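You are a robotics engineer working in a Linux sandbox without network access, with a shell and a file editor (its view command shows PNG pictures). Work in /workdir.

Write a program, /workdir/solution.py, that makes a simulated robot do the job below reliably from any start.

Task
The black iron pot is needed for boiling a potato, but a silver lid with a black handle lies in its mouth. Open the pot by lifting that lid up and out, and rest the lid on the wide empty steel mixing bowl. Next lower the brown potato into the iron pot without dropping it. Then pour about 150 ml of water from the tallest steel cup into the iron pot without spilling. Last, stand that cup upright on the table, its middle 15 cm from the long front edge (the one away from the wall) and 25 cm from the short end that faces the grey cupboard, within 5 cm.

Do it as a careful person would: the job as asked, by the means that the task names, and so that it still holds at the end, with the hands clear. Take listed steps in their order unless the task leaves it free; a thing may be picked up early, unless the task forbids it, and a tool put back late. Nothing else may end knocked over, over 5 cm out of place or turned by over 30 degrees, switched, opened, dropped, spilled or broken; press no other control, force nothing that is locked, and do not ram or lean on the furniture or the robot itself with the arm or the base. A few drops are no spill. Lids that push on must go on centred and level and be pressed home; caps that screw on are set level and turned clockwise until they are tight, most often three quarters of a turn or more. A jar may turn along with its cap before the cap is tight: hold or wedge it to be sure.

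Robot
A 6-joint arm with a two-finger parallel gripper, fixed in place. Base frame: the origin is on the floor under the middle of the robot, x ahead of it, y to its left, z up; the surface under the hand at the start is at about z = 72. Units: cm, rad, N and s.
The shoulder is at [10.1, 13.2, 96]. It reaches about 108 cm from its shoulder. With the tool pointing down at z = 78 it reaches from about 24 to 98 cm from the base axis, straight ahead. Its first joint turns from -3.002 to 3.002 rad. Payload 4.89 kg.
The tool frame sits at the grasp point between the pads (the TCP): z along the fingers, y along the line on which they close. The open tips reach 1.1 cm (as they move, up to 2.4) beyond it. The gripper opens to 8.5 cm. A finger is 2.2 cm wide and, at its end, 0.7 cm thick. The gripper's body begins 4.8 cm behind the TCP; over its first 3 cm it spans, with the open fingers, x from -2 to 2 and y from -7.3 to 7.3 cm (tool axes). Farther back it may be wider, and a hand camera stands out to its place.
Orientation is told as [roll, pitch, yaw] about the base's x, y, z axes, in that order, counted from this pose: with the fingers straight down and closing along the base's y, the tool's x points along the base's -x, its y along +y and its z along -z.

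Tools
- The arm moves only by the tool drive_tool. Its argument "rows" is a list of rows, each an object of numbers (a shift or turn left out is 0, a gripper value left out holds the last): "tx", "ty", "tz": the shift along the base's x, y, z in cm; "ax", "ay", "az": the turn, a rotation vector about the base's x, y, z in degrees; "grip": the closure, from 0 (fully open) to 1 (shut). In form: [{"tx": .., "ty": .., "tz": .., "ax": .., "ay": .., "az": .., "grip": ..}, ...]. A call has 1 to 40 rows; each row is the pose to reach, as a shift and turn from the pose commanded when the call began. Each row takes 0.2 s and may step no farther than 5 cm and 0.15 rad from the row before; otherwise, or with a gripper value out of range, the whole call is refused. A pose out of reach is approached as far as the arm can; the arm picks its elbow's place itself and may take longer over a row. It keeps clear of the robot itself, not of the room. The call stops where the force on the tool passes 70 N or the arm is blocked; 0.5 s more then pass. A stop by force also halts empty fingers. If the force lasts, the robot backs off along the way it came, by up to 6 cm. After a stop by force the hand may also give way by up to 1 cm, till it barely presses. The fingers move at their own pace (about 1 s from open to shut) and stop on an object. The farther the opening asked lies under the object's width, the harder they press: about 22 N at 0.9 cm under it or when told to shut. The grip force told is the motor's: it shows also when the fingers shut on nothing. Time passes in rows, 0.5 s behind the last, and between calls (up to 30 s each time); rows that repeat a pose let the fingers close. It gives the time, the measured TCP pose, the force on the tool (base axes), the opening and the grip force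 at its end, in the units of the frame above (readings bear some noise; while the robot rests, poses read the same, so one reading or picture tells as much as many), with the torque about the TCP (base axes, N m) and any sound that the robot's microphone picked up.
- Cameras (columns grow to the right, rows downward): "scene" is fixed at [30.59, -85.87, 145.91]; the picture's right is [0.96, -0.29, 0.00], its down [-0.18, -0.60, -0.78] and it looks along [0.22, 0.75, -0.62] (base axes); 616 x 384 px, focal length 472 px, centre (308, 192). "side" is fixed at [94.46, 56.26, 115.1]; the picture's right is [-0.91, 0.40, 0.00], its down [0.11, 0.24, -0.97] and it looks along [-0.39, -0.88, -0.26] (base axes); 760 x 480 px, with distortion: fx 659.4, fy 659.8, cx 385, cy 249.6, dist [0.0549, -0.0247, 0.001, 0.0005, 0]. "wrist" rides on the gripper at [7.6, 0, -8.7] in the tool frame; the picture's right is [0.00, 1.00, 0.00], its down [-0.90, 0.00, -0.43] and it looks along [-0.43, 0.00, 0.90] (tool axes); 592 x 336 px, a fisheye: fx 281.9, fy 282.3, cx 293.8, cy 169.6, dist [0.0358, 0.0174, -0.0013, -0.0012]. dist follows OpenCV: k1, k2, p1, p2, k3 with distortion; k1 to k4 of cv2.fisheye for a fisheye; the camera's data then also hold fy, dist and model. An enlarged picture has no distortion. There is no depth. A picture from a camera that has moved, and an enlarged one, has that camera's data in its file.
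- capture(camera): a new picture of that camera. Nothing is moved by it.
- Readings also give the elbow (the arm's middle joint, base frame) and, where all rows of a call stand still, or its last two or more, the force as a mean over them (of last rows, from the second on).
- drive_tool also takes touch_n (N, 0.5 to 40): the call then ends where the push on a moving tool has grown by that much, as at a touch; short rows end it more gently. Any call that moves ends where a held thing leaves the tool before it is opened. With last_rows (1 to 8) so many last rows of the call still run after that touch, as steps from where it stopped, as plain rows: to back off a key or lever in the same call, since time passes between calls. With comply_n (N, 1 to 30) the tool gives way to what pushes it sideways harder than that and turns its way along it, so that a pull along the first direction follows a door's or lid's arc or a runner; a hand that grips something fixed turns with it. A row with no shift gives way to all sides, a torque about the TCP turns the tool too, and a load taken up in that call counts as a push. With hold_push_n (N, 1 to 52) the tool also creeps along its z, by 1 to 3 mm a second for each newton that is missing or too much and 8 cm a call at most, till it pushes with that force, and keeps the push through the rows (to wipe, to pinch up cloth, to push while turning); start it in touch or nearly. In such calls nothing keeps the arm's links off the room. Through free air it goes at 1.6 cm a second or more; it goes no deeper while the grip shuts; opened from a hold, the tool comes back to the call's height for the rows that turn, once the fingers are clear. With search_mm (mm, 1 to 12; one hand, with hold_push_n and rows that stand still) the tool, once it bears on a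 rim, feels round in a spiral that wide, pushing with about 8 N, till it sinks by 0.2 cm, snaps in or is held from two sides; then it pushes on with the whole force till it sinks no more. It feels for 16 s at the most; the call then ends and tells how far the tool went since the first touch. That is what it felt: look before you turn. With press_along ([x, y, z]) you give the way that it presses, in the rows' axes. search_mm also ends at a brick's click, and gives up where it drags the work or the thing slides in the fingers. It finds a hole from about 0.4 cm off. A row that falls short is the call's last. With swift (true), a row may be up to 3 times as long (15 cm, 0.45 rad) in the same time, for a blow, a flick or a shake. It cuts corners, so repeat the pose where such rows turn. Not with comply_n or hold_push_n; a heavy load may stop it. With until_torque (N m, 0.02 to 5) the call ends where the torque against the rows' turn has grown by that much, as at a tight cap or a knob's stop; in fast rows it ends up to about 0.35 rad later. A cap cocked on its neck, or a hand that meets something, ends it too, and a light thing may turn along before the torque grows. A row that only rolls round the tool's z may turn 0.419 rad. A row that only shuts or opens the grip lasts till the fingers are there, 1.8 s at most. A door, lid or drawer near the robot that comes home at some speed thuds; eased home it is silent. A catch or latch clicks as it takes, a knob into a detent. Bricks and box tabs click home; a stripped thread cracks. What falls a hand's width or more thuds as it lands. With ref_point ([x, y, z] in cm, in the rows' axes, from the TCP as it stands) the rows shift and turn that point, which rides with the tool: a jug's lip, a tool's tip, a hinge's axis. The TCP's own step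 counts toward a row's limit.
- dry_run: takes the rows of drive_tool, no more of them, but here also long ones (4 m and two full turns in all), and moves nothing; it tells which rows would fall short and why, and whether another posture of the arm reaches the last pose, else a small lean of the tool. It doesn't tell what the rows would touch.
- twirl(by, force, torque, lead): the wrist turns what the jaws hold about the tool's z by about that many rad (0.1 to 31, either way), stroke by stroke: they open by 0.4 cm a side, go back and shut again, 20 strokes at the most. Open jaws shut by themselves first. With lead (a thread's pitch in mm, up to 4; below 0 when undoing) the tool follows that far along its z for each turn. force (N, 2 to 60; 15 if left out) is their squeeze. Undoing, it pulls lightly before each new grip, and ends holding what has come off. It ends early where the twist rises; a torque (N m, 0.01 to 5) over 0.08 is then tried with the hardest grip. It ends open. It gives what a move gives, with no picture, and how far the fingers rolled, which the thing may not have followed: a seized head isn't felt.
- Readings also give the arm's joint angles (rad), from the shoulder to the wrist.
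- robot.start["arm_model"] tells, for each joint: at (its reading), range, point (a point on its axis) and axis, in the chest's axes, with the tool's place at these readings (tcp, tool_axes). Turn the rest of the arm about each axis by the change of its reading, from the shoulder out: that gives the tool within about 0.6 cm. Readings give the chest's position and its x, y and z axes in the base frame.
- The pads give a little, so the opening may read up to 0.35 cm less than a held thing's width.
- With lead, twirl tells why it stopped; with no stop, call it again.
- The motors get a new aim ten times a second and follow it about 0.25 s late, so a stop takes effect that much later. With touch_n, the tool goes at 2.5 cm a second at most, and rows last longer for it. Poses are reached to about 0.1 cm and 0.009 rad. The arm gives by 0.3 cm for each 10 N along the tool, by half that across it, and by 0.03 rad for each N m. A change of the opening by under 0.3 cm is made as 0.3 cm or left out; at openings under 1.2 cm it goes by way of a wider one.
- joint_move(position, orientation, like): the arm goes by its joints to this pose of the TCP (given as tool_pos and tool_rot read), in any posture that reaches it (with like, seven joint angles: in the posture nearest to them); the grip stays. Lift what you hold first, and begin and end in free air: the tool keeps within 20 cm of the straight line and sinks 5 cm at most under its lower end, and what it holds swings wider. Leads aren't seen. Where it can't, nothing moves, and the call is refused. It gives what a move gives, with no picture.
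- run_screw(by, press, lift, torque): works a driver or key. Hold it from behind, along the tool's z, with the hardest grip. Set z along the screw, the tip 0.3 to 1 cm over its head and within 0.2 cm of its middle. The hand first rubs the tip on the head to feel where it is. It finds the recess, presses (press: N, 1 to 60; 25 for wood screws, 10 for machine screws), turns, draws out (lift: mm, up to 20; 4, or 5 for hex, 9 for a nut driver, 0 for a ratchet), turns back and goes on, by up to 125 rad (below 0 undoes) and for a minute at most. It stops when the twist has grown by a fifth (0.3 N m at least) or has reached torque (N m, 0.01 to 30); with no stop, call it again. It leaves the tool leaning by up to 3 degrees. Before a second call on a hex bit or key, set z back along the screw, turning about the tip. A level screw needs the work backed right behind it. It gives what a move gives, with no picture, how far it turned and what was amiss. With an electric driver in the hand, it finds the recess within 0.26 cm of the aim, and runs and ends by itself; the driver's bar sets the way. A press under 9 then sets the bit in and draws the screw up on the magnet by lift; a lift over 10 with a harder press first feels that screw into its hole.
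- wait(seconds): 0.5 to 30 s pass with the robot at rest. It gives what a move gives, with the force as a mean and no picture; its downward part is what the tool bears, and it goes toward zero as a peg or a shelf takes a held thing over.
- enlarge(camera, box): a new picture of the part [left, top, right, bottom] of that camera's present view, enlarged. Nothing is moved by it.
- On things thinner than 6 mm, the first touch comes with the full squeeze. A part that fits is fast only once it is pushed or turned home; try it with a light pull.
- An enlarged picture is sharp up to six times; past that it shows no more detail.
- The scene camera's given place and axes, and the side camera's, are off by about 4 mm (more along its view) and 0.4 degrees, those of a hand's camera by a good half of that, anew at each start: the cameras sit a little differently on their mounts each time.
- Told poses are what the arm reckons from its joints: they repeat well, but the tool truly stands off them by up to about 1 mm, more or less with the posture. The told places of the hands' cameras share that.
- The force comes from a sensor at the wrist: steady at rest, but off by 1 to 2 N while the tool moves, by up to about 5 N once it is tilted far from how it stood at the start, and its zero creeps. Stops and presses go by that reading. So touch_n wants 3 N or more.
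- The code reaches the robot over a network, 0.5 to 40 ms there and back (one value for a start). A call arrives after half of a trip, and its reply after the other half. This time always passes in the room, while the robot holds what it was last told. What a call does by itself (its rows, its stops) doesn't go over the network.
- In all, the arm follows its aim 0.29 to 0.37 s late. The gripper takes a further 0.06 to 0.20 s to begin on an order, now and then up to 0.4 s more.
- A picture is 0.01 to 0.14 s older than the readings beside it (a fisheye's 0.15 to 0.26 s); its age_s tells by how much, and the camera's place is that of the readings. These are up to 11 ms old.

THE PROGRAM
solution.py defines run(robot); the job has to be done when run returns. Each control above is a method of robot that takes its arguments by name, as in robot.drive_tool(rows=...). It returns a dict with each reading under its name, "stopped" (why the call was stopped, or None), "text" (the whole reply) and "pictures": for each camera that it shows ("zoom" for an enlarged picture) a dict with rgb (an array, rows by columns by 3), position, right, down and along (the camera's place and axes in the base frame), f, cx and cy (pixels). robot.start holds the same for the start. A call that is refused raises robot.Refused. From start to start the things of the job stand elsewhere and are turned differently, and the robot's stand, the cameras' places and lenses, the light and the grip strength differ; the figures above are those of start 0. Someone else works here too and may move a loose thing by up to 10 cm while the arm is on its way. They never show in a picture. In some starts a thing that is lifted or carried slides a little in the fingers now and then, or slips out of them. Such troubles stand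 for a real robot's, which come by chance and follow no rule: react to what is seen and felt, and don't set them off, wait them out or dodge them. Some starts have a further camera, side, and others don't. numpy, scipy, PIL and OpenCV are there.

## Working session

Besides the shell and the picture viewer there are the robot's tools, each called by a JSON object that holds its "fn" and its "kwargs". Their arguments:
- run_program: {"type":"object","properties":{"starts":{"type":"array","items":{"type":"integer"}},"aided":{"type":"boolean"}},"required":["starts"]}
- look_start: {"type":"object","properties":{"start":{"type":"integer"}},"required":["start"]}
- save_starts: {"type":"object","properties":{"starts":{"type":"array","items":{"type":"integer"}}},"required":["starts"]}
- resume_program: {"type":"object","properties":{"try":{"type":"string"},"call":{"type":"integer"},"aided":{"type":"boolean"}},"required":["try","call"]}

Start 0 reads:
time_s: 0.0
tool_pos: [60.82, -3.19, 106.25]
tool_rot: [0.0, 0.002, 0.0]
contact_force: [0.0, 0.0, 0.0]
torque: [0.0, 0.0, 0.0]
opening: 8.52
finger_force: 0.1
joint angles: [-0.305, 0.115, 0.0, 1.655, 1.768, 1.571, -0.304]
elbow: [10.92, -0.81, 138.21]
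chest position: [-0.0, -0.0, 95.99]
chest axes: [[1.0, 0.0, 0.0], [0.0, 1.0, 0.0], [0.0, 0.0, 1.0]]
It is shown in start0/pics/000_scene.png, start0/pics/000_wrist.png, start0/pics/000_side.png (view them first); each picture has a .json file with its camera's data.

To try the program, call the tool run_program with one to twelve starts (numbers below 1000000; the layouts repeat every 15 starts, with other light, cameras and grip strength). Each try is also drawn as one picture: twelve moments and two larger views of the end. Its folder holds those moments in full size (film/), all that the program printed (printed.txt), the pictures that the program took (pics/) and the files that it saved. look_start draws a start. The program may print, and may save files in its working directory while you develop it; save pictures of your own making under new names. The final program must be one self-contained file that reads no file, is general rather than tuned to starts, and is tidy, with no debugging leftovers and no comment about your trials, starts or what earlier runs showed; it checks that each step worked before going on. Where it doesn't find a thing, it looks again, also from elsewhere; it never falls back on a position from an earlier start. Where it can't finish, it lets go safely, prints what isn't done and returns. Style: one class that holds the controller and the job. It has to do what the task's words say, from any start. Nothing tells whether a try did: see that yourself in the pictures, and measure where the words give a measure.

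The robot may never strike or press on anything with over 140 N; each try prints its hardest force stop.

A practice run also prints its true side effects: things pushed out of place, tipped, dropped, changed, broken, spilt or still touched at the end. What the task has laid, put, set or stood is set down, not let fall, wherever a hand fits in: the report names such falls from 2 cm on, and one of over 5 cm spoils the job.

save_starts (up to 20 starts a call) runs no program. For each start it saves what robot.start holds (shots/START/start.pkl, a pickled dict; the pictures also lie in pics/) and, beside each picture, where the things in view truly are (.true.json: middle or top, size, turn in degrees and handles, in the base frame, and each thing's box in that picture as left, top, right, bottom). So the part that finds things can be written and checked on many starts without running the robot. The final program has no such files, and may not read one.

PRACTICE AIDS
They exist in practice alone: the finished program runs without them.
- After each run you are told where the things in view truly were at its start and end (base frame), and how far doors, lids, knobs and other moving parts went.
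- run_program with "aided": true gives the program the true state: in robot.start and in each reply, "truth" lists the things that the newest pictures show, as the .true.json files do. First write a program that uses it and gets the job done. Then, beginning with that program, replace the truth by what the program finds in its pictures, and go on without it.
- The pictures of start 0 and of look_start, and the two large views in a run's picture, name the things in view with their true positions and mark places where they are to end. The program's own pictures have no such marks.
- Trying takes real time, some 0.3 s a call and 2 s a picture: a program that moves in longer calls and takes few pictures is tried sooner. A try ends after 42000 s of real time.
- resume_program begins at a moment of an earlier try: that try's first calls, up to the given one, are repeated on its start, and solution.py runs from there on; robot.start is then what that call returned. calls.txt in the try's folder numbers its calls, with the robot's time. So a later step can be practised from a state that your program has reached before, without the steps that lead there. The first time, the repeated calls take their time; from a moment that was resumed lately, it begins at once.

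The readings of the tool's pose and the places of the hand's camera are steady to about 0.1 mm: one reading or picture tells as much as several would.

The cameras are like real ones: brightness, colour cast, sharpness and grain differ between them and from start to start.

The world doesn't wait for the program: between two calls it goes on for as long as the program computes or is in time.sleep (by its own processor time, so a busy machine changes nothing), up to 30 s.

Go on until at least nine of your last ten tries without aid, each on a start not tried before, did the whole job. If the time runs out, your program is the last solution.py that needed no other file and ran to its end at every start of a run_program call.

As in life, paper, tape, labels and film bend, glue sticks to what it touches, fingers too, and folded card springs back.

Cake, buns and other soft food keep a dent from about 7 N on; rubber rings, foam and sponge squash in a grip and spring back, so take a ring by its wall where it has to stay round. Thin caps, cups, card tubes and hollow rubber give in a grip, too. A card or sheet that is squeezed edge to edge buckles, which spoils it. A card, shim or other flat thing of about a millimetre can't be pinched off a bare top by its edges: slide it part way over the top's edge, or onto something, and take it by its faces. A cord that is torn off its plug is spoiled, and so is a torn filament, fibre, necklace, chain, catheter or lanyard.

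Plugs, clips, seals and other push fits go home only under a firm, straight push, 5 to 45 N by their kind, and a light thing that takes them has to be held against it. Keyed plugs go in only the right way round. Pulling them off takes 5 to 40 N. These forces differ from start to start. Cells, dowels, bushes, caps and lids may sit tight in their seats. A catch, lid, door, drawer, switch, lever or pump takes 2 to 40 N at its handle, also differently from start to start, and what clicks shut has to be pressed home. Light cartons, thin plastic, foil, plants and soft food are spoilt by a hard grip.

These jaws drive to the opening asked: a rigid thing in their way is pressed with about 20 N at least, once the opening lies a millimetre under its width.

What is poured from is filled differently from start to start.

```bash
cd /workdir; ls -laR . | head -50; cat start0/pics/*.json; nproc; free -g; python3 -c "import cv2, numpy, scipy; print(cv2.__version__, numpy.__version__, scipy.__version__)"; pip list 2>/dev/null
```

```text
.:
total 16
drwxr-xr-x  4 agent agent 4096 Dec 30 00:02 .
drwxr-xr-x 22 root  root  4096 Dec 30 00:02 ..
drwxr-xr-x  2 agent agent 4096 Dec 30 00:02 pics
drwxr-xr-x  3 agent agent 4096 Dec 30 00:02 start0

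./pics:
total 8
drwxr-xr-x 2 agent agent 4096 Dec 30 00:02 .
drwxr-xr-x 4 agent agent 4096 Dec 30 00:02 ..

./start0:
total 12
drwxr-xr-x 3 agent agent 4096 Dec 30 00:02 .
drwxr-xr-x 4 agent agent 4096 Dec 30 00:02 ..
drwxr-xr-x 2 agent agent 4096 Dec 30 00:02 pics

./start0/pics:
total 1116
drwxr-xr-x 2 agent agent   4096 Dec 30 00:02 .
drwxr-xr-x 3 agent agent   4096 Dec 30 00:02 ..
-rw-r--r-- 1 agent agent    196 Jan  1  1970 000_scene.json
-rw-r--r-- 1 agent agent 356316 Jan  1  1970 000_scene.png
-rw-r--r-- 1 agent agent    270 Jan  1  1970 000_side.json
-rw-r--r-- 1 agent agent 457312 Jan  1  1970 000_side.png
-rw-r--r-- 1 agent agent    270 Jan  1  1970 000_wrist.json
-rw-r--r-- 1 agent agent 303973 Jan  1  1970 000_wrist.png
{"position": [30.59, -85.87, 145.91], "right": [0.9579, -0.2872, 0.0], "down": [-0.1789, -0.5965, -0.7824], "along": [0.2247, 0.7494, -0.6228], "f": 471.8, "cx": 308.0, "cy": 192.0, "age_s": 0.09}{"position": [94.46, 56.26, 115.1], "right": [-0.9147, 0.4041, 0.0], "down": [0.1057, 0.2393, -0.9652], "along": [-0.39, -0.8828, -0.2616], "f": 659.4, "cx": 385.0, "cy": 249.6, "fy": 659.8, "dist": [0.0549, -0.0247, 0.001, 0.0005, 0], "model": "radial", "age_s": 0.054}{"position": [53.24, -3.23, 114.99], "right": [0.0017, 1.0, -0.0004], "down": [0.904, -0.0013, 0.4277], "along": [0.4277, -0.0011, -0.904], "f": 281.9, "cx": 293.8, "cy": 169.6, "fy": 282.3, "dist": [0.0358, 0.0174, -0.0013, -0.0012], "model": "fisheye", "age_s": 0.231}2
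               total        used        free      shared  buff/cache   available
Mem:               3           0           3           0           0           3
Swap:              0           0           0
4.12.0 2.3.5 1.16.1
```

View /workdir/start0/pics/000_scene.png

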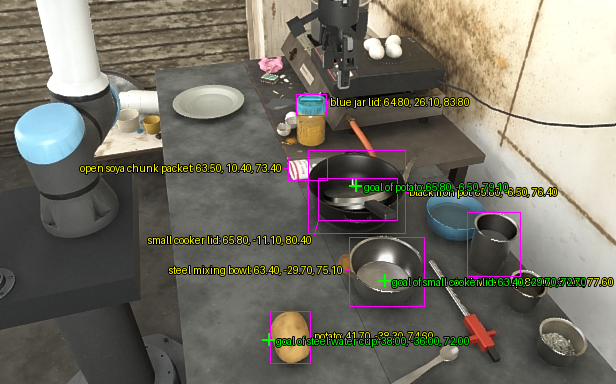

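View /workdir/start0/pics/000_wrist.png

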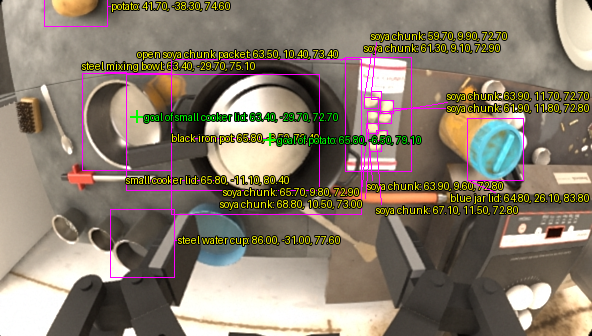

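View /workdir/start0/pics/000_side.png

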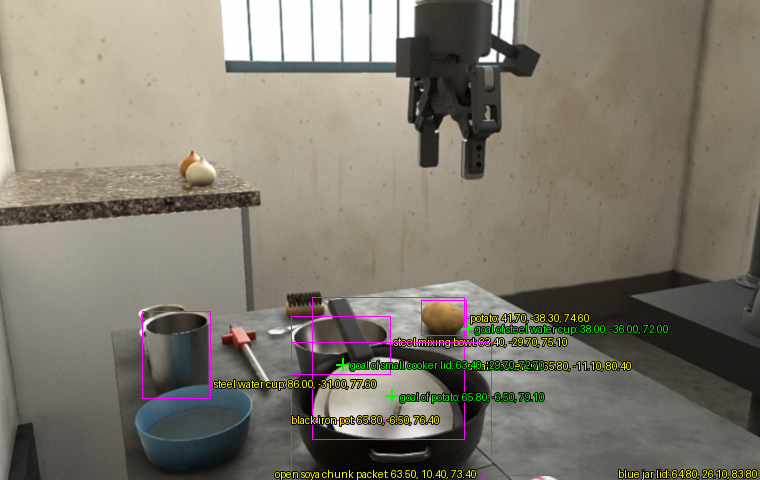

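{"fn": "save_starts", "kwargs": {"starts": [0,1,2,3,4,5,6,7,8,9,10,11,12,13,14]}}

```text
shots/0: start.pkl, pics/000_scene.true.json, pics/000_wrist.true.json, pics/000_side.true.json
shots/1: start.pkl, pics/000_scene.true.json, pics/000_wrist.true.json, pics/000_side.true.json
shots/2: start.pkl, pics/000_scene.true.json, pics/000_wrist.true.json, pics/000_side.true.json
shots/3: start.pkl, pics/000_scene.true.json, pics/000_wrist.true.json, pics/000_side.true.json
shots/4: start.pkl, pics/000_scene.true.json, pics/000_wrist.true.json, pics/000_side.true.json
shots/5: start.pkl, pics/000_scene.true.json, pics/000_wrist.true.json, pics/000_side.true.json
shots/6: start.pkl, pics/000_scene.true.json, pics/000_wrist.true.json, pics/000_side.true.json
shots/7: start.pkl, pics/000_scene.true.json, pics/000_wrist.true.json, pics/000_side.true.json
shots/8: start.pkl, pics/000_scene.true.json, pics/000_wrist.true.json, pics/000_side.true.json
shots/9: start.pkl, pics/000_scene.true.json, pics/000_wrist.true.json, pics/000_side.true.json
shots/10: start.pkl, pics/000_scene.true.json, pics/000_wrist.true.json, pics/000_side.true.json
shots/11: start.pkl, pics/000_scene.true.json, pics/000_wrist.true.json, pics/000_side.true.json
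shots/12: start.pkl, pics/000_scene.true.json, pics/000_wrist.true.json, pics/000_side.true.json
shots/13: start.pkl, pics/000_scene.true.json, pics/000_wrist.true.json, pics/000_side.true.json
shots/14: start.pkl, pics/000_scene.true.json, pics/000_wrist.true.json, pics/000_side.true.json
```

```bash
cd /workdir; ls -R shots/0; cat shots/0/pics/000_scene.true.json; echo; cat shots/0/pics/000_wrist.true.json; echo; python3 -c "
import pickle
d=pickle.load(open('shots/0/start.pkl','rb'))
for k,v in d.items():
    if k=='pictures':
        for c,p in v.items():
            print(c,{a:(b if a!='rgb' else b.shape) for a,b in p.items()})
    else: print(k,repr(v))
"
```

```text
shots/0:
pics
start.pkl

shots/0/pics:
000_scene.json
000_scene.png
000_scene.true.json
000_side.json
000_side.png
000_side.true.json
000_wrist.json
000_wrist.png
000_wrist.true.json
{"time_s": 0.0, "things": [{"name": "small cooker lid", "centre": [65.8, -11.1, 80.4], "size": [28.3, 17.6, 4.4], "yaw": -90.0, "tilt": 25, "foot_top_z": [72.4, 88.4], "box": [318, 178, 397, 220]}, {"name": "steel mixing bowl", "centre": [63.4, -29.7, 75.1], "size": [14.6, 14.6, 6.2], "yaw": -2.0, "tilt": 0, "foot_top_z": [72.0, 78.2], "box": [349, 237, 424, 306]}, {"name": "potato", "centre": [41.7, -38.3, 74.6], "size": [9.1, 6.6, 5.3], "yaw": 91.0, "tilt": 0, "foot_top_z": [72.0, 77.3], "box": [270, 311, 310, 363]}, {"name": "black iron pot", "centre": [65.8, -6.5, 76.4], "size": [26.4, 21.8, 8.8], "yaw": -90.0, "tilt": 0, "foot_top_z": [72.0, 80.8], "box": [308, 150, 405, 233]}, {"name": "steel water cup", "centre": [86.0, -31.0, 77.6], "size": [8.6, 8.6, 11.2], "yaw": -90.0, "tilt": 0, "foot_top_z": [72.0, 83.2], "box": [467, 212, 520, 276]}, {"name": "cooking table", "top": [58.5, 13.4, 72.0], "size": [147.8, 70.4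], "yaw": -90.0}, {"name": "soya chunk", "centre": [61.3, 9.1, 72.9], "size": [2.0, 2.1, 1.7], "yaw": -148.0, "tilt": 13, "foot_top_z": [71.8, 74.0]}, {"name": "open soya chunk packet", "centre": [63.5, 10.4, 73.4], "corners": [[73.0, 6.2, 73.3], [73.0, 14.7, 73.1], [54.7, 14.0, 73.9], [54.8, 6.9, 74.0]], "top_z": 75.8, "box": [288, 157, 327, 180]}, {"name": "soya chunk", "centre": [63.9, 9.6, 72.8], "size": [2.0, 2.1, 1.7], "yaw": 108.0, "tilt": 33, "foot_top_z": [71.3, 74.3]}, {"name": "soya chunk", "centre": [59.7, 9.9, 72.7], "size": [2.0, 2.1, 1.7], "yaw": -88.0, "tilt": 47, "foot_top_z": [71.1, 74.4]}, {"name": "soya chunk", "centre": [65.7, 9.8, 72.9], "size": [2.0, 2.1, 1.7], "yaw": 11.0, "tilt": 66, "foot_top_z": [71.3, 74.5]}, {"name": "soya chunk", "centre": [61.9, 11.8, 72.8], "size": [2.0, 2.1, 1.7], "yaw": -171.0, "tilt": 25, "foot_top_z": [71.4, 74.2]}, {"name": "soya chunk", "centre": [63.9, 11.7, 72.7], "size": [2.0, 2.1, 1.7], "yaw": 52.0, "tilt": 26, "foot_top_z": [71.3, 74.0]}, {"name": "blue jar lid", "centre": [64.8, 26.1, 83.8], "size": [8.1, 8.1, 2.8], "yaw": -90.0, "tilt": 0, "foot_top_z": [82.4, 85.3], "box": [296, 94, 326, 115]}, {"name": "soya chunk", "centre": [68.8, 10.5, 73.0], "size": [2.0, 2.1, 1.7], "yaw": -77.0, "tilt": 12, "foot_top_z": [71.9, 74.1]}, {"name": "soya chunk", "centre": [67.1, 11.5, 72.8], "size": [2.0, 2.1, 1.7], "yaw": -47.0, "tilt": 54, "foot_top_z": [71.1, 74.5]}]}
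{"time_s": 0.0, "things": [{"name": "small cooker lid", "centre": [65.8, -11.1, 80.4], "size": [28.3, 17.6, 4.4], "yaw": -90.0, "tilt": 25, "foot_top_z": [72.4, 88.4], "box": [126, 74, 319, 190]}, {"name": "steel mixing bowl", "centre": [63.4, -29.7, 75.1], "size": [14.6, 14.6, 6.2], "yaw": -2.0, "tilt": 0, "foot_top_z": [72.0, 78.2], "box": [82, 73, 171, 170]}, {"name": "potato", "centre": [41.7, -38.3, 74.6], "size": [9.1, 6.6, 5.3], "yaw": 91.0, "tilt": 0, "foot_top_z": [72.0, 77.3], "box": [44, -34, 107, 26]}, {"name": "black iron pot", "centre": [65.8, -6.5, 76.4], "size": [26.4, 21.8, 8.8], "yaw": -90.0, "tilt": 0, "foot_top_z": [72.0, 80.8], "box": [171, 59, 361, 214]}, {"name": "steel water cup", "centre": [86.0, -31.0, 77.6], "size": [8.6, 8.6, 11.2], "yaw": -90.0, "tilt": 0, "foot_top_z": [72.0, 83.2], "box": [110, 209, 174, 277]}, {"name": "cooking table", "top": [58.5, 13.4, 72.0], "size": [147.8, 70.4], "yaw": -90.0}, {"name": "soya chunk", "centre": [61.3, 9.1, 72.9], "size": [2.0, 2.1, 1.7], "yaw": -148.0, "tilt": 13, "foot_top_z": [71.8, 74.0], "box": [364, 97, 378, 108]}, {"name": "open soya chunk packet", "centre": [63.5, 10.4, 73.4], "corners": [[73.0, 6.2, 73.3], [73.0, 14.7, 73.1], [54.7, 14.0, 73.9], [54.8, 6.9, 74.0]], "top_z": 75.8, "box": [345, 57, 411, 171]}, {"name": "soya chunk", "centre": [63.9, 9.6, 72.8], "size": [2.0, 2.1, 1.7], "yaw": 108.0, "tilt": 33, "foot_top_z": [71.3, 74.3], "box": [367, 111, 378, 123]}, {"name": "soya chunk", "centre": [59.7, 9.9, 72.7], "size": [2.0, 2.1, 1.7], "yaw": -88.0, "tilt": 47, "foot_top_z": [71.1, 74.4], "box": [371, 91, 381, 99]}, {"name": "soya chunk", "centre": [65.7, 9.8, 72.9], "size": [2.0, 2.1, 1.7], "yaw": 11.0, "tilt": 66, "foot_top_z": [71.3, 74.5], "box": [366, 123, 378, 133]}, {"name": "soya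 chunk", "centre": [61.9, 11.8, 72.8], "size": [2.0, 2.1, 1.7], "yaw": -171.0, "tilt": 25, "foot_top_z": [71.4, 74.2], "box": [380, 100, 393, 113]}, {"name": "soya chunk", "centre": [63.9, 11.7, 72.7], "size": [2.0, 2.1, 1.7], "yaw": 52.0, "tilt": 26, "foot_top_z": [71.3, 74.0], "box": [378, 111, 391, 123]}, {"name": "blue jar lid", "centre": [64.8, 26.1, 83.8], "size": [8.1, 8.1, 2.8], "yaw": -90.0, "tilt": 0, "foot_top_z": [82.4, 85.3], "box": [467, 118, 523, 180]}, {"name": "soya chunk", "centre": [68.8, 10.5, 73.0], "size": [2.0, 2.1, 1.7], "yaw": -77.0, "tilt": 12, "foot_top_z": [71.9, 74.1], "box": [369, 140, 381, 151]}, {"name": "soya chunk", "centre": [67.1, 11.5, 72.8], "size": [2.0, 2.1, 1.7], "yaw": -47.0, "tilt": 54, "foot_top_z": [71.1, 74.5], "box": [376, 130, 387, 143]}]}
stopped None
text 'time_s: 0.0\ntool_pos: [60.82, -3.19, 106.25]\ntool_rot: [0.0, 0.002, 0.0]\ncontact_force: [0.0, 0.0, 0.0]\ntorque: [0.0, 0.0, 0.0]\nopening: 8.52\nfinger_force: 0.1\njoint angles: [-0.305, 0.115, 0.0, 1.655, 1.768, 1.571, -0.304]\nelbow: [10.92, -0.81, 138.21]\nchest position: [-0.0, -0.0, 95.99]\nchest axes: [[1.0, 0.0, 0.0], [0.0, 1.0, 0.0], [0.0, 0.0, 1.0]]'
time_s 0.0
tool_pos [60.82, -3.19, 106.25]
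tool_rot [0.0, 0.002, 0.0]
contact_force [0.0, 0.0, 0.0]
torque [0.0, 0.0, 0.0]
opening 8.52
finger_force 0.1
joint angles [-0.305, 0.115, 0.0, 1.655, 1.768, 1.571, -0.304]
elbow [10.92, -0.81, 138.21]
chest position [-0.0, -0.0, 95.99]
chest axes [[1.0, 0.0, 0.0], [0.0, 1.0, 0.0], [0.0, 0.0, 1.0]]
scene {'position': array([ 30.59, -85.87, 145.91]), 'right': array([ 0.9579, -0.2872,  0.    ]), 'down': array([-0.1789, -0.5965, -0.7824]), 'along': array([ 0.2247,  0.7494, -0.6228]), 'f': 471.8, 'cx': 308.0, 'cy': 192.0, 'age_s': 0.09, 'rgb': (384, 616, 3)}
wrist {'position': array([ 53.24,  -3.23, 114.99]), 'right': array([ 1.7e-03,  1.0e+00, -4.0e-04]), 'down': array([ 0.904 , -0.0013,  0.4277]), 'along': array([ 0.4277, -0.0011, -0.904 ]), 'f': 281.9, 'cx': 293.8, 'cy': 169.6, 'fy': 282.3, 'dist': array([ 0.0358,  0.0174, -0.0013, -0.0012]), 'model': 'fisheye', 'age_s': 0.231, 'rgb': (336, 592, 3)}
side {'position': array([ 94.46,  56.26, 115.1 ]), 'right': array([-0.9147,  0.4041,  0.    ]), 'down': array([ 0.1057,  0.2393, -0.9652]), 'along': array([-0.39  , -0.8828, -0.2616]), 'f': 659.4, 'cx': 385.0, 'cy': 249.6, 'fy': 659.8, 'dist': array([ 0.0549, -0.0247,  0.001 ,  0.0005,  0.    ]), 'model': 'radial', 'age_s': 0.054, 'rgb': (480, 760, 3)}
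arm_model {'at': [-0.30473, 0.11467, 0.0, 1.6551, 1.76872, 1.57062, -0.30386], 'range': [[-2.96706, 2.96706], [-1.65806, 1.95477], [0.0, 0.0], [0.03491, 2.86234], [-1.15192, 4.76475], [-2.96706, 2.96706], [-3.05433, 3.05433]], 'point': [[6.0, 0.0, 0.0], [10.14, 13.16, 0.0], [10.14, 13.16, 0.0], [10.85, -0.79, 42.22], [47.51, -12.32, 34.47], [51.32, -0.21, 34.47], [60.85, -3.2, 24.46]], 'axis': [[0.0, 0.0, 1.0], [0.3001, 0.9539, 0.0], [0.0, 0.0, 0.0], [0.3001, 0.9539, 0.0], [-0.3001, -0.9539, 0.0], [-0.9539, 0.3001, 0.001], [-0.0009, 0.0004, -1.0]], 'slides': [False, False, False, False, False, False, False], 'tcp': [60.83, -3.2, 10.26], 'tool_axes': [[-1.0, 0.0009, 0.0009], [0.0009, 1.0, 0.0004], [-0.0009, 0.0004, -1.0]]}
```

```bash
cd /workdir; cat > show.py <<'E'
import pickle, json, numpy as np
from PIL import Image
for s in range(15):
    d=pickle.load(open(f'shots/{s}/start.pkl','rb'))
    print('---',s,d['tool_pos'],d['tool_rot'],d['joint angles'],d['chest position'],list(d['pictures']))
    for c,p in d['pictures'].items(): print('   ',c,p['position'],p['along'],p['f'],p['rgb'].shape,p.get('model'))
    seen={}
    for c in d['pictures']:
        for t in json.load(open(f'shots/{s}/pics/000_{c}.true.json'))['things']:
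            seen[t['name']]=t
    for n,t in seen.items():
        if 'soya' in n: continue
        print('   ',n,t.get('centre',t.get('top')),t['size'],t['yaw'],t.get('tilt'),t.get('foot_top_z'))
E
python3 show.py
python3 -c "
import pickle,numpy as np
from PIL import Image
for cam in ['scene','wrist','side']:
  for part in range(2):
    ims=[pickle.load(open(f'shots/{s}/start.pkl','rb'))['pictures'][cam]['rgb'] for s in range(part*8,min(15,part*8+8))]
    h=max(i.shape[0] for i in ims);w=max(i.shape[1] for i in ims)
    M=Image.new('RGB',(w*3,h*3))
    for k,i in enumerate(ims): M.paste(Image.fromarray(i),(k%3*w,k//3*h))
    M.save(f'pics/all_{cam}_{part}.png')
"
```

```text
--- 0 [60.82, -3.19, 106.25] [0.0, 0.002, 0.0] [-0.305, 0.115, 0.0, 1.655, 1.768, 1.571, -0.304] [-0.0, -0.0, 95.99] ['scene', 'wrist', 'side']
    scene [ 30.59 -85.87 145.91] [ 0.2247  0.7494 -0.6228] 471.8 (384, 616, 3) None
    wrist [ 53.24  -3.23 114.99] [ 0.4277 -0.0011 -0.904 ] 281.9 (336, 592, 3) fisheye
    side [ 94.46  56.26 115.1 ] [-0.39   -0.8828 -0.2616] 659.4 (480, 760, 3) radial
    small cooker lid [65.8, -11.1, 80.4] [28.3, 17.6, 4.4] -90.0 25 [72.4, 88.4]
    steel mixing bowl [63.4, -29.7, 75.1] [14.6, 14.6, 6.2] -2.0 0 [72.0, 78.2]
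    potato [41.7, -38.3, 74.6] [9.1, 6.6, 5.3] 91.0 0 [72.0, 77.3]
    black iron pot [65.8, -6.5, 76.4] [26.4, 21.8, 8.8] -90.0 0 [72.0, 80.8]
    steel water cup [86.0, -31.0, 77.6] [8.6, 8.6, 11.2] -90.0 0 [72.0, 83.2]
    cooking table [58.5, 13.4, 72.0] [147.8, 70.4] -90.0 None None
    blue jar lid [64.8, 26.1, 83.8] [8.1, 8.1, 2.8] -90.0 0 [82.4, 85.3]
--- 1 [58.18, 6.92, 108.54] [0.0, 0.002, 0.0] [-0.126, 0.051, 0.0, 1.665, 1.716, 1.571, -0.124] [0.0, -0.02, 96.0] ['scene', 'wrist', 'side']
    scene [ 27.66 -89.65 138.99] [ 0.2621  0.8158 -0.5155] 513.3 (384, 616, 3) None
    wrist [ 50.6    6.95 117.26] [ 4.295e-01  4.000e-04 -9.031e-01] 281.9 (336, 592, 3) fisheye
    side [ 83.46  61.67 117.76] [-0.2841 -0.9118 -0.2963] 659.4 (480, 760, 3) radial
    small cooker lid [65.8, -11.1, 80.4] [28.3, 17.6, 4.4] -90.0 25 [72.4, 88.4]
    steel mixing bowl [58.5, -33.1, 75.1] [14.6, 14.6, 6.2] 166.0 0 [72.0, 78.2]
    potato [40.7, -13.4, 74.6] [9.1, 6.6, 5.3] -167.0 0 [72.0, 77.3]
    black iron pot [65.8, -6.5, 76.4] [26.4, 21.8, 8.8] -90.0 0 [72.0, 80.8]
    steel water cup [86.0, -31.0, 77.6] [8.6, 8.6, 11.2] -90.0 0 [72.0, 83.2]
    cooking table [58.5, 13.4, 72.0] [147.8, 70.4] -90.0 None None
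    blue jar lid [64.8, 26.1, 83.8] [8.1, 8.1, 2.8] -90.0 0 [82.4, 85.3]Traceback (most recent call last):
  File "/workdir/show.py", line 13, in <module>
    print('   ',n,t.get('centre',t.get('top')),t['size'],t['yaw'],t.get('tilt'),t.get('foot_top_z'))
                                               ~^^^^^^^^
KeyError: 'size'
```

```bash
cd /workdir; sed -i "s/t\['size'\],t\['yaw'\]/t.get('size'),t.get('yaw')/" show.py; python3 show.py | grep -v "jar lid"
```

```text
--- 0 [60.82, -3.19, 106.25] [0.0, 0.002, 0.0] [-0.305, 0.115, 0.0, 1.655, 1.768, 1.571, -0.304] [-0.0, -0.0, 95.99] ['scene', 'wrist', 'side']
    scene [ 30.59 -85.87 145.91] [ 0.2247  0.7494 -0.6228] 471.8 (384, 616, 3) None
    wrist [ 53.24  -3.23 114.99] [ 0.4277 -0.0011 -0.904 ] 281.9 (336, 592, 3) fisheye
    side [ 94.46  56.26 115.1 ] [-0.39   -0.8828 -0.2616] 659.4 (480, 760, 3) radial
    small cooker lid [65.8, -11.1, 80.4] [28.3, 17.6, 4.4] -90.0 25 [72.4, 88.4]
    steel mixing bowl [63.4, -29.7, 75.1] [14.6, 14.6, 6.2] -2.0 0 [72.0, 78.2]
    potato [41.7, -38.3, 74.6] [9.1, 6.6, 5.3] 91.0 0 [72.0, 77.3]
    black iron pot [65.8, -6.5, 76.4] [26.4, 21.8, 8.8] -90.0 0 [72.0, 80.8]
    steel water cup [86.0, -31.0, 77.6] [8.6, 8.6, 11.2] -90.0 0 [72.0, 83.2]
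    cooking table [58.5, 13.4, 72.0] [147.8, 70.4] -90.0 None None
--- 1 [58.18, 6.92, 108.54] [0.0, 0.002, 0.0] [-0.126, 0.051, 0.0, 1.665, 1.716, 1.571, -0.124] [0.0, -0.02, 96.0] ['scene', 'wrist', 'side']
    scene [ 27.66 -89.65 138.99] [ 0.2621  0.8158 -0.5155] 513.3 (384, 616, 3) None
    wrist [ 50.6    6.95 117.26] [ 4.295e-01  4.000e-04 -9.031e-01] 281.9 (336, 592, 3) fisheye
    side [ 83.46  61.67 117.76] [-0.2841 -0.9118 -0.2963] 659.4 (480, 760, 3) radial
    small cooker lid [65.8, -11.1, 80.4] [28.3, 17.6, 4.4] -90.0 25 [72.4, 88.4]
    steel mixing bowl [58.5, -33.1, 75.1] [14.6, 14.6, 6.2] 166.0 0 [72.0, 78.2]
    potato [40.7, -13.4, 74.6] [9.1, 6.6, 5.3] -167.0 0 [72.0, 77.3]
    black iron pot [65.8, -6.5, 76.4] [26.4, 21.8, 8.8] -90.0 0 [72.0, 80.8]
    steel water cup [86.0, -31.0, 77.6] [8.6, 8.6, 11.2] -90.0 0 [72.0, 83.2]
    cooking table [58.5, 13.4, 72.0] [147.8, 70.4] -90.0 None None
    power key [74.4, 30.3, 89.8] None None None None
    plus key [75.3, 34.3, 90.0] None None None None
--- 2 [40.46, -42.82, 112.69] [-0.002, 0.0, 0.0] [-1.14, 0.096, 0.0, 1.51, 1.607, 1.571, -1.14] [-0.02, -0.01, 95.98] ['scene', 'wrist', 'side']
    scene [ 65.47 -92.2  146.63] [-0.1421  0.7543 -0.6409] 481.8 (384, 616, 3) None
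    wrist [ 32.9  -42.81 121.38] [ 0.4305 -0.0029 -0.9026] 281.9 (336, 592, 3) fisheye
    side [ 67.28  58.34 123.6 ] [-0.1494 -0.92   -0.3623] 659.4 (480, 760, 3) radial
    small cooker lid [65.8, -16.1, 80.4] [28.3, 17.6, 4.4] -90.0 25 [72.4, 88.4]
    steel mixing bowl [59.0, -40.2, 75.1] [14.6, 14.6, 6.2] 88.0 0 [72.0, 78.3]
    potato [42.8, -35.1, 74.6] [9.1, 6.6, 5.3] -58.0 0 [72.0, 77.3]
    black iron pot [65.8, -11.5, 76.4] [26.4, 21.8, 8.8] -90.0 0 [72.0, 80.8]
    steel water cup [86.0, -36.0, 77.6] [8.6, 8.6, 11.2] -90.0 0 [72.0, 83.2]
    cooking table [58.5, 8.4, 72.0] [147.8, 70.4] -90.0 None None
--- 3 [33.02, -49.13, 111.66] [0.0, 0.0, 0.0] [-1.309, 0.126, 0.0, 1.504, 1.628, 1.571, -1.311] [0.01, -0.01, 96.01] ['scene', 'wrist', 'side']
    scene [ 77.51  46.68 142.13] [-0.2453 -0.7818 -0.5733] 452.3 (384, 616, 3) None
    wrist [ 25.45 -49.13 120.37] [ 0.4327  0.0015 -0.9015] 281.9 (336, 592, 3) fisheye
    side [-43.71 -85.37 134.21] [ 0.7718  0.5432 -0.3306] 659.4 (480, 760, 3) radial
    small cooker lid [65.8, -11.1, 80.4] [28.3, 17.6, 4.4] -90.0 25 [72.4, 88.4]
    steel mixing bowl [54.9, -34.1, 75.1] [14.6, 14.6, 6.2] 157.0 0 [72.0, 78.2]
    potato [35.4, -2.0, 74.6] [9.1, 6.6, 5.3] -41.0 0 [72.0, 77.3]
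    black iron pot [65.8, -6.5, 76.4] [26.4, 21.8, 8.8] -90.0 0 [72.0, 80.8]
    steel water cup [86.0, -31.0, 77.6] [8.6, 8.6, 11.2] -90.0 0 [72.0, 83.2]
    cooking table [58.5, 13.4, 72.0] [147.8, 70.4] -90.0 None None
--- 4 [50.09, -22.6, 104.89] [-0.002, 0.0, 0.0] [-0.747, -0.009, 0.0, 1.822, 1.813, 1.573, -0.747] [-0.0, -0.01, 96.0] ['scene', 'wrist', 'side']
    scene [ 85.07  40.39 154.1 ] [-0.2814 -0.6506 -0.7054] 527.5 (384, 616, 3) None
    wrist [ 42.53 -22.61 113.61] [ 0.4309 -0.002  -0.9024] 281.9 (336, 592, 3) fisheye
    side [-20.57 -53.02 129.11] [ 0.7933  0.3804 -0.4753] 537.9 (480, 760, 3) radial
    small cooker lid [65.8, -11.1, 80.4] [28.3, 17.6, 4.4] -90.0 25 [72.4, 88.4]
    steel mixing bowl [57.3, -31.7, 75.1] [14.6, 14.6, 6.2] 177.0 0 [72.0, 78.2]
    potato [26.4, -26.8, 74.6] [9.1, 6.6, 5.3] 77.0 0 [72.0, 77.3]
    black iron pot [65.8, -6.5, 76.4] [26.4, 21.8, 8.8] -90.0 0 [72.0, 80.8]
    steel water cup [86.0, -31.0, 77.6] [8.6, 8.6, 11.2] -90.0 0 [72.0, 83.2]
    cooking table [58.5, 13.4, 72.0] [147.8, 70.4] -90.0 None None
    steel teaspoon [62.8, -49.4, 72.2] [14.7, 2.8, 0.7] -165.0 1 [71.7, 72.8]
--- 5 [47.22, -10.44, 104.29] [0.0, 0.0, -0.001] [-0.569, -0.183, 0.0, 1.993, 1.81, 1.571, -0.567] [-0.02, 0.02, 95.99] ['scene', 'wrist', 'side']
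    scene [ 22.29  46.21 145.56] [ 0.242  -0.7467 -0.6195] 527.5 (384, 616, 3) None
    wrist [ 39.69 -10.47 113.  ] [ 4.295e-01  5.000e-04 -9.030e-01] 281.9 (336, 592, 3) fisheye
    side [ 86.86  59.31 116.38] [-0.3195 -0.9047 -0.2818] 659.4 (480, 760, 3) radial
    small cooker lid [65.8, -11.1, 80.4] [28.3, 17.6, 4.4] -90.0 25 [72.4, 88.4]
    steel mixing bowl [51.1, -35.8, 75.1] [14.6, 14.6, 6.2] -177.0 0 [72.0, 78.2]
    potato [28.3, -30.3, 74.6] [9.1, 6.6, 5.3] -139.0 0 [72.0, 77.3]
    black iron pot [65.8, -6.5, 76.4] [26.4, 21.8, 8.8] -90.0 0 [72.0, 80.8]
    steel water cup [86.0, -31.0, 77.6] [8.6, 8.6, 11.2] -90.0 0 [72.0, 83.2]
    cooking table [58.5, 13.4, 72.0] [147.8, 70.4] -90.0 None None
--- 6 [50.28, -28.62, 113.92] [0.0, 0.0, 0.0] [-0.831, 0.042, 0.0, 1.538, 1.58, 1.571, -0.831] [-0.02, -0.01, 96.01] ['scene', 'wrist', 'side']
    scene [ -6.16 -40.82 158.6 ] [ 0.5202  0.2656 -0.8117] 527.5 (384, 616, 3) None
    wrist [ 42.7  -28.62 122.59] [ 4.298e-01 -8.000e-04 -9.029e-01] 281.9 (336, 592, 3) fisheye
    side [ 78.1  -93.89 113.56] [-0.3316  0.9038 -0.2704] 659.4 (480, 760, 3) radial
    small cooker lid [60.8, -6.1, 80.4] [28.3, 17.6, 4.4] -90.0 25 [72.4, 88.4]
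    steel mixing bowl [49.7, -30.4, 75.1] [14.6, 14.6, 6.2] 159.0 0 [72.0, 78.2]
    potato [28.1, -28.0, 74.6] [9.1, 6.6, 5.3] -49.0 0 [72.0, 77.3]
    black iron pot [60.8, -1.5, 76.4] [26.4, 21.8, 8.8] -90.0 0 [72.0, 80.8]
    steel water cup [81.0, -26.0, 77.6] [8.6, 8.6, 11.2] -90.0 0 [72.0, 83.2]
    cooking table [53.5, 18.4, 72.0] [147.8, 70.4] -90.0 None None
--- 7 [45.31, -41.24, 112.07] [0.0, 0.0, 0.0] [-1.047, 0.147, 0.0, 1.471, 1.618, 1.571, -1.045] [-0.0, -0.01, 96.0] ['scene', 'wrist', 'side']
    scene [ 97.65   6.65 165.93] [-0.4978 -0.2948 -0.8157] 460.9 (384, 616, 3) None
    wrist [ 37.71 -41.2  120.74] [ 4.297e-01  7.000e-04 -9.029e-01] 281.9 (336, 592, 3) fisheye
    side [ 85.23  59.65 126.63] [-0.3035 -0.8643 -0.4011] 659.4 (480, 760, 3) radial
    small cooker lid [65.8, -6.1, 80.4] [28.3, 17.6, 4.4] -90.0 25 [72.4, 88.4]
    steel mixing bowl [60.2, -28.6, 75.1] [14.6, 14.6, 6.2] -90.0 0 [72.0, 78.2]
    potato [40.8, -4.9, 74.6] [9.1, 6.6, 5.3] 172.0 0 [72.0, 77.3]
    black iron pot [65.8, -1.5, 76.4] [26.4, 21.8, 8.8] -90.0 0 [72.0, 80.8]
    steel water cup [86.0, -26.0, 77.6] [8.6, 8.6, 11.2] -90.0 0 [72.0, 83.2]
    cooking table [58.5, 18.4, 72.0] [147.8, 70.4] -90.0 None None
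    scrubbing brush [61.0, -51.0, 73.7] [7.0, 4.5, 3.4] -10.0 0 [72.0, 75.4]
    steel teaspoon [62.8, -44.4, 72.2] [14.7, 2.8, 0.7] -165.0 1 [71.7, 72.8]
--- 8 [62.2, -12.28, 111.66] [0.0, 0.0, 0.0] [-0.45, 0.161, 0.0, 1.464, 1.625, 1.571, -0.45] [0.0, -0.01, 96.0] ['scene', 'wrist', 'side']
    scene [ 87.08  46.13 156.92] [-0.2816 -0.6424 -0.7127] 527.5 (384, 616, 3) None
    wrist [ 54.65 -12.27 120.36] [ 0.4306 -0.0013 -0.9025] 281.9 (336, 592, 3) fisheye
    side [ 24.23  66.49 128.45] [ 0.2453 -0.862  -0.4435] 659.4 (480, 760, 3) radial
    small cooker lid [70.8, -6.1, 80.4] [28.3, 17.6, 4.4] -90.0 25 [72.4, 88.4]
    steel mixing bowl [60.7, -24.0, 75.1] [14.6, 14.6, 6.2] 7.0 0 [72.0, 78.2]
    potato [36.2, 3.8, 74.6] [9.1, 6.6, 5.3] 63.0 0 [72.0, 77.3]
    black iron pot [70.8, -1.5, 76.4] [26.4, 21.8, 8.8] -90.0 0 [72.0, 80.8]
    steel water cup [89.2, -27.3, 77.6] [8.6, 8.6, 11.2] 5.0 0 [72.0, 83.2]
    cooking table [63.5, 18.4, 72.0] [147.8, 70.4] -90.0 None None
--- 9 [40.07, -50.15, 103.96] [0.0, 0.0, 0.0] [-1.197, 0.26, 0.0, 1.539, 1.801, 1.571, -1.197] [0.02, 0.0, 96.0] ['scene', 'wrist', 'side']
    scene [ 52.74  30.26 163.75] [-0.018  -0.5351 -0.8446] 515.1 (384, 616, 3) None
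    wrist [ 32.51 -50.12 112.65] [ 4.312e-01 -5.000e-04 -9.022e-01] 281.9 (336, 592, 3) fisheye
    side [100.22  47.89 113.76] [-0.4783 -0.8405 -0.2546] 659.4 (480, 760, 3) radial
    small cooker lid [65.8, -11.1, 80.4] [28.3, 17.6, 4.4] -90.0 25 [72.4, 88.4]
    steel mixing bowl [60.5, -33.9, 75.1] [14.6, 14.6, 6.2] 48.0 0 [72.0, 78.2]
    potato [43.1, -11.6, 74.6] [9.1, 6.6, 5.3] -87.0 0 [72.0, 77.3]
    black iron pot [65.8, -6.5, 76.4] [26.4, 21.8, 8.8] -90.0 0 [72.0, 80.8]
    steel water cup [86.0, -31.0, 77.6] [8.6, 8.6, 11.2] -90.0 0 [72.0, 83.2]
    cooking table [58.5, 13.4, 72.0] [147.8, 70.4] -90.0 None None
    scrubbing brush [61.0, -56.0, 73.7] [7.0, 4.5, 3.4] -10.0 0 [72.0, 75.4]
    steel teaspoon [62.8, -49.4, 72.2] [14.7, 2.8, 0.7] -165.0 1 [71.7, 72.8]
--- 10 [51.76, -22.81, 113.46] [0.0, 0.0, 0.0] [-0.728, 0.003, 0.0, 1.59, 1.593, 1.571, -0.728] [0.0, 0.02, 96.01] ['scene', 'wrist', 'side']
    scene [ 90.84  36.53 158.65] [-0.2724 -0.6218 -0.7343] 527.5 (384, 616, 3) None
    wrist [ 44.21 -22.8  122.16] [ 4.307e-01  7.000e-04 -9.025e-01] 281.9 (336, 592, 3) fisheye
    side [ 41.75  66.02 120.7 ] [ 0.1246 -0.9363 -0.3284] 659.4 (480, 760, 3) radial
    small cooker lid [70.8, -11.1, 80.4] [28.3, 17.6, 4.4] -90.0 25 [72.4, 88.4]
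    steel mixing bowl [68.0, -37.0, 75.1] [14.6, 14.6, 6.2] -90.0 0 [72.0, 78.2]
    potato [54.1, -23.2, 74.6] [9.1, 6.6, 5.3] -96.0 0 [72.0, 77.3]
    black iron pot [70.8, -6.5, 76.4] [26.4, 21.8, 8.8] -90.0 0 [72.0, 80.8]
    steel water cup [94.2, -31.8, 77.6] [8.6, 8.6, 11.2] 160.0 0 [72.0, 83.2]
    cooking table [63.5, 13.4, 72.0] [147.8, 70.4] -90.0 None None
--- 11 [48.0, 23.14, 104.74] [0.002, -0.002, 0.002] [0.22, -0.047, 0.0, 1.864, 1.819, 1.569, 0.218] [0.01, 0.01, 95.99] ['scene', 'wrist', 'side']
    scene [ -1.32 -58.01 147.44] [ 0.5938  0.481  -0.645 ] 440.2 (384, 616, 3) None
    wrist [ 40.43  23.09 113.43] [ 0.431   0.0036 -0.9023] 281.9 (336, 592, 3) fisheye
    side [ 91.67 -83.8  122.69] [-0.452   0.7981 -0.3985] 612.1 (480, 760, 3) radial
    small cooker lid [65.8, -6.1, 80.4] [28.3, 17.6, 4.4] -90.0 25 [72.4, 88.4]
    steel mixing bowl [61.4, -28.4, 75.1] [14.6, 14.6, 6.2] 12.0 0 [72.0, 78.2]
    potato [29.8, -21.2, 74.6] [9.1, 6.6, 5.3] 150.0 0 [72.0, 77.3]
    black iron pot [65.8, -1.5, 76.4] [26.4, 21.8, 8.8] -90.0 0 [72.0, 80.8]
    steel water cup [86.0, -26.0, 77.6] [8.6, 8.6, 11.2] -90.0 0 [72.0, 83.2]
    cooking table [58.5, 18.4, 72.0] [147.8, 70.4] -90.0 None None
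    power key [74.4, 35.3, 89.8] None None None None
    turmeric jar [64.8, 31.1, 78.1] [8.5, 8.5, 12.2] -90.0 0 [72.0, 84.2]
    plus key [75.3, 39.3, 90.0] None None None None
    eggshell half [57.9, 35.9, 73.2] [4.0, 4.1, 2.5] -150.0 0 [72.0, 74.5]
--- 12 [57.52, 0.65, 111.88] [0.0, 0.0, 0.0] [-0.25, 0.016, 0.0, 1.616, 1.63, 1.571, -0.251] [-0.01, -0.0, 95.99] ['scene', 'wrist', 'side']
    scene [ 57.58 -84.29 146.54] [-0.0727  0.7688 -0.6353] 485.2 (384, 616, 3) None
    wrist [ 49.94   0.68 120.62] [ 0.4282 -0.     -0.9037] 281.9 (336, 592, 3) fisheye
    side [ 87.81  63.52 116.5 ] [-0.3244 -0.902  -0.2848] 659.4 (480, 760, 3) radial
    small cooker lid [65.8, -6.1, 80.4] [28.3, 17.6, 4.4] -90.0 25 [72.4, 88.4]
    steel mixing bowl [56.4, -31.5, 75.1] [14.6, 14.6, 6.2] 93.0 0 [72.0, 78.2]
    potato [31.7, -11.7, 74.6] [9.1, 6.6, 5.3] -150.0 0 [72.0, 77.3]
    black iron pot [65.8, -1.5, 76.4] [26.4, 21.8, 8.8] -90.0 0 [72.0, 80.8]
    steel water cup [86.0, -26.0, 77.6] [8.6, 8.6, 11.2] -90.0 0 [72.0, 83.2]
    cooking table [58.5, 18.4, 72.0] [147.8, 70.4] -90.0 None None
    power key [74.4, 35.3, 89.8] None None None None
--- 13 [52.7, 19.01, 109.67] [0.0, 0.0, -0.002] [0.119, -0.007, 0.0, 1.696, 1.689, 1.571, 0.119] [-0.02, -0.0, 96.01] ['scene', 'wrist', 'side']
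    scene [ 44.18 -89.03 140.98] [ 0.0815  0.8166 -0.5714] 488.1 (384, 616, 3) None
    wrist [ 45.14  19.05 118.4 ] [ 4.300e-01  1.000e-04 -9.028e-01] 281.9 (336, 592, 3) fisheye
    side [ 78.57  71.87 120.65] [-0.227  -0.9263 -0.3009] 659.4 (480, 760, 3) radial
    small cooker lid [65.8, -11.1, 80.4] [28.3, 17.6, 4.4] -90.0 25 [72.4, 88.4]
    steel mixing bowl [59.2, -34.0, 75.1] [14.6, 14.6, 6.2] -92.0 0 [72.0, 78.2]
    potato [31.6, -32.4, 74.6] [9.1, 6.6, 5.3] -71.0 0 [72.0, 77.3]
    black iron pot [65.8, -6.5, 76.4] [26.4, 21.8, 8.8] -90.0 0 [72.0, 80.8]
    steel water cup [86.0, -31.0, 77.6] [8.6, 8.6, 11.2] -90.0 0 [72.0, 83.2]
    cooking table [58.5, 13.4, 72.0] [147.8, 70.4] -90.0 None None
    power key [74.4, 30.3, 89.8] None None None None
    plus key [75.3, 34.3, 90.0] None None None None
    turmeric jar [64.8, 26.1, 78.1] [8.5, 8.5, 12.2] -90.0 0 [72.0, 84.2]
    eggshell half [57.9, 30.9, 73.2] [4.0, 4.1, 2.5] -150.0 0 [72.0, 74.5]
    black gas knob [71.1, 35.8, 79.5] None None None None
--- 14 [58.22, 13.4, 109.81] [0.0, 0.0, -0.001] [0.0, 0.077, 0.0, 1.606, 1.684, 1.571, 0.0] [0.01, 0.01, 95.99] ['scene', 'wrist', 'side']
    scene [  8.99 -46.79 163.77] [ 0.4679  0.3208 -0.8235] 399.9 (384, 616, 3) None
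    wrist [ 50.67  13.42 118.5 ] [ 0.4299 -0.001  -0.9028] 281.9 (336, 592, 3) fisheye
    side [ 86.13  65.12 116.71] [-0.3051 -0.9088 -0.2847] 659.4 (480, 760, 3) radial
    small cooker lid [65.8, -6.1, 80.4] [28.3, 17.6, 4.4] -90.0 25 [72.4, 88.4]
    steel mixing bowl [58.8, -30.6, 75.1] [14.6, 14.6, 6.2] 73.0 0 [72.0, 78.2]
    potato [45.5, 4.5, 74.6] [9.1, 6.6, 5.3] -169.0 0 [72.0, 77.3]
    black iron pot [65.8, -1.5, 76.4] [26.4, 21.8, 8.8] -90.0 0 [72.0, 80.8]
    steel water cup [86.0, -26.0, 77.6] [8.6, 8.6, 11.2] -90.0 0 [72.0, 83.2]
    cooking table [58.5, 18.4, 72.0] [147.8, 70.4] -90.0 None None
    power key [74.4, 35.3, 89.8] None None None None
    plus key [75.3, 39.3, 90.0] None None None None
    turmeric jar [64.8, 31.1, 78.1] [8.5, 8.5, 12.2] -90.0 0 [72.0, 84.2]
```

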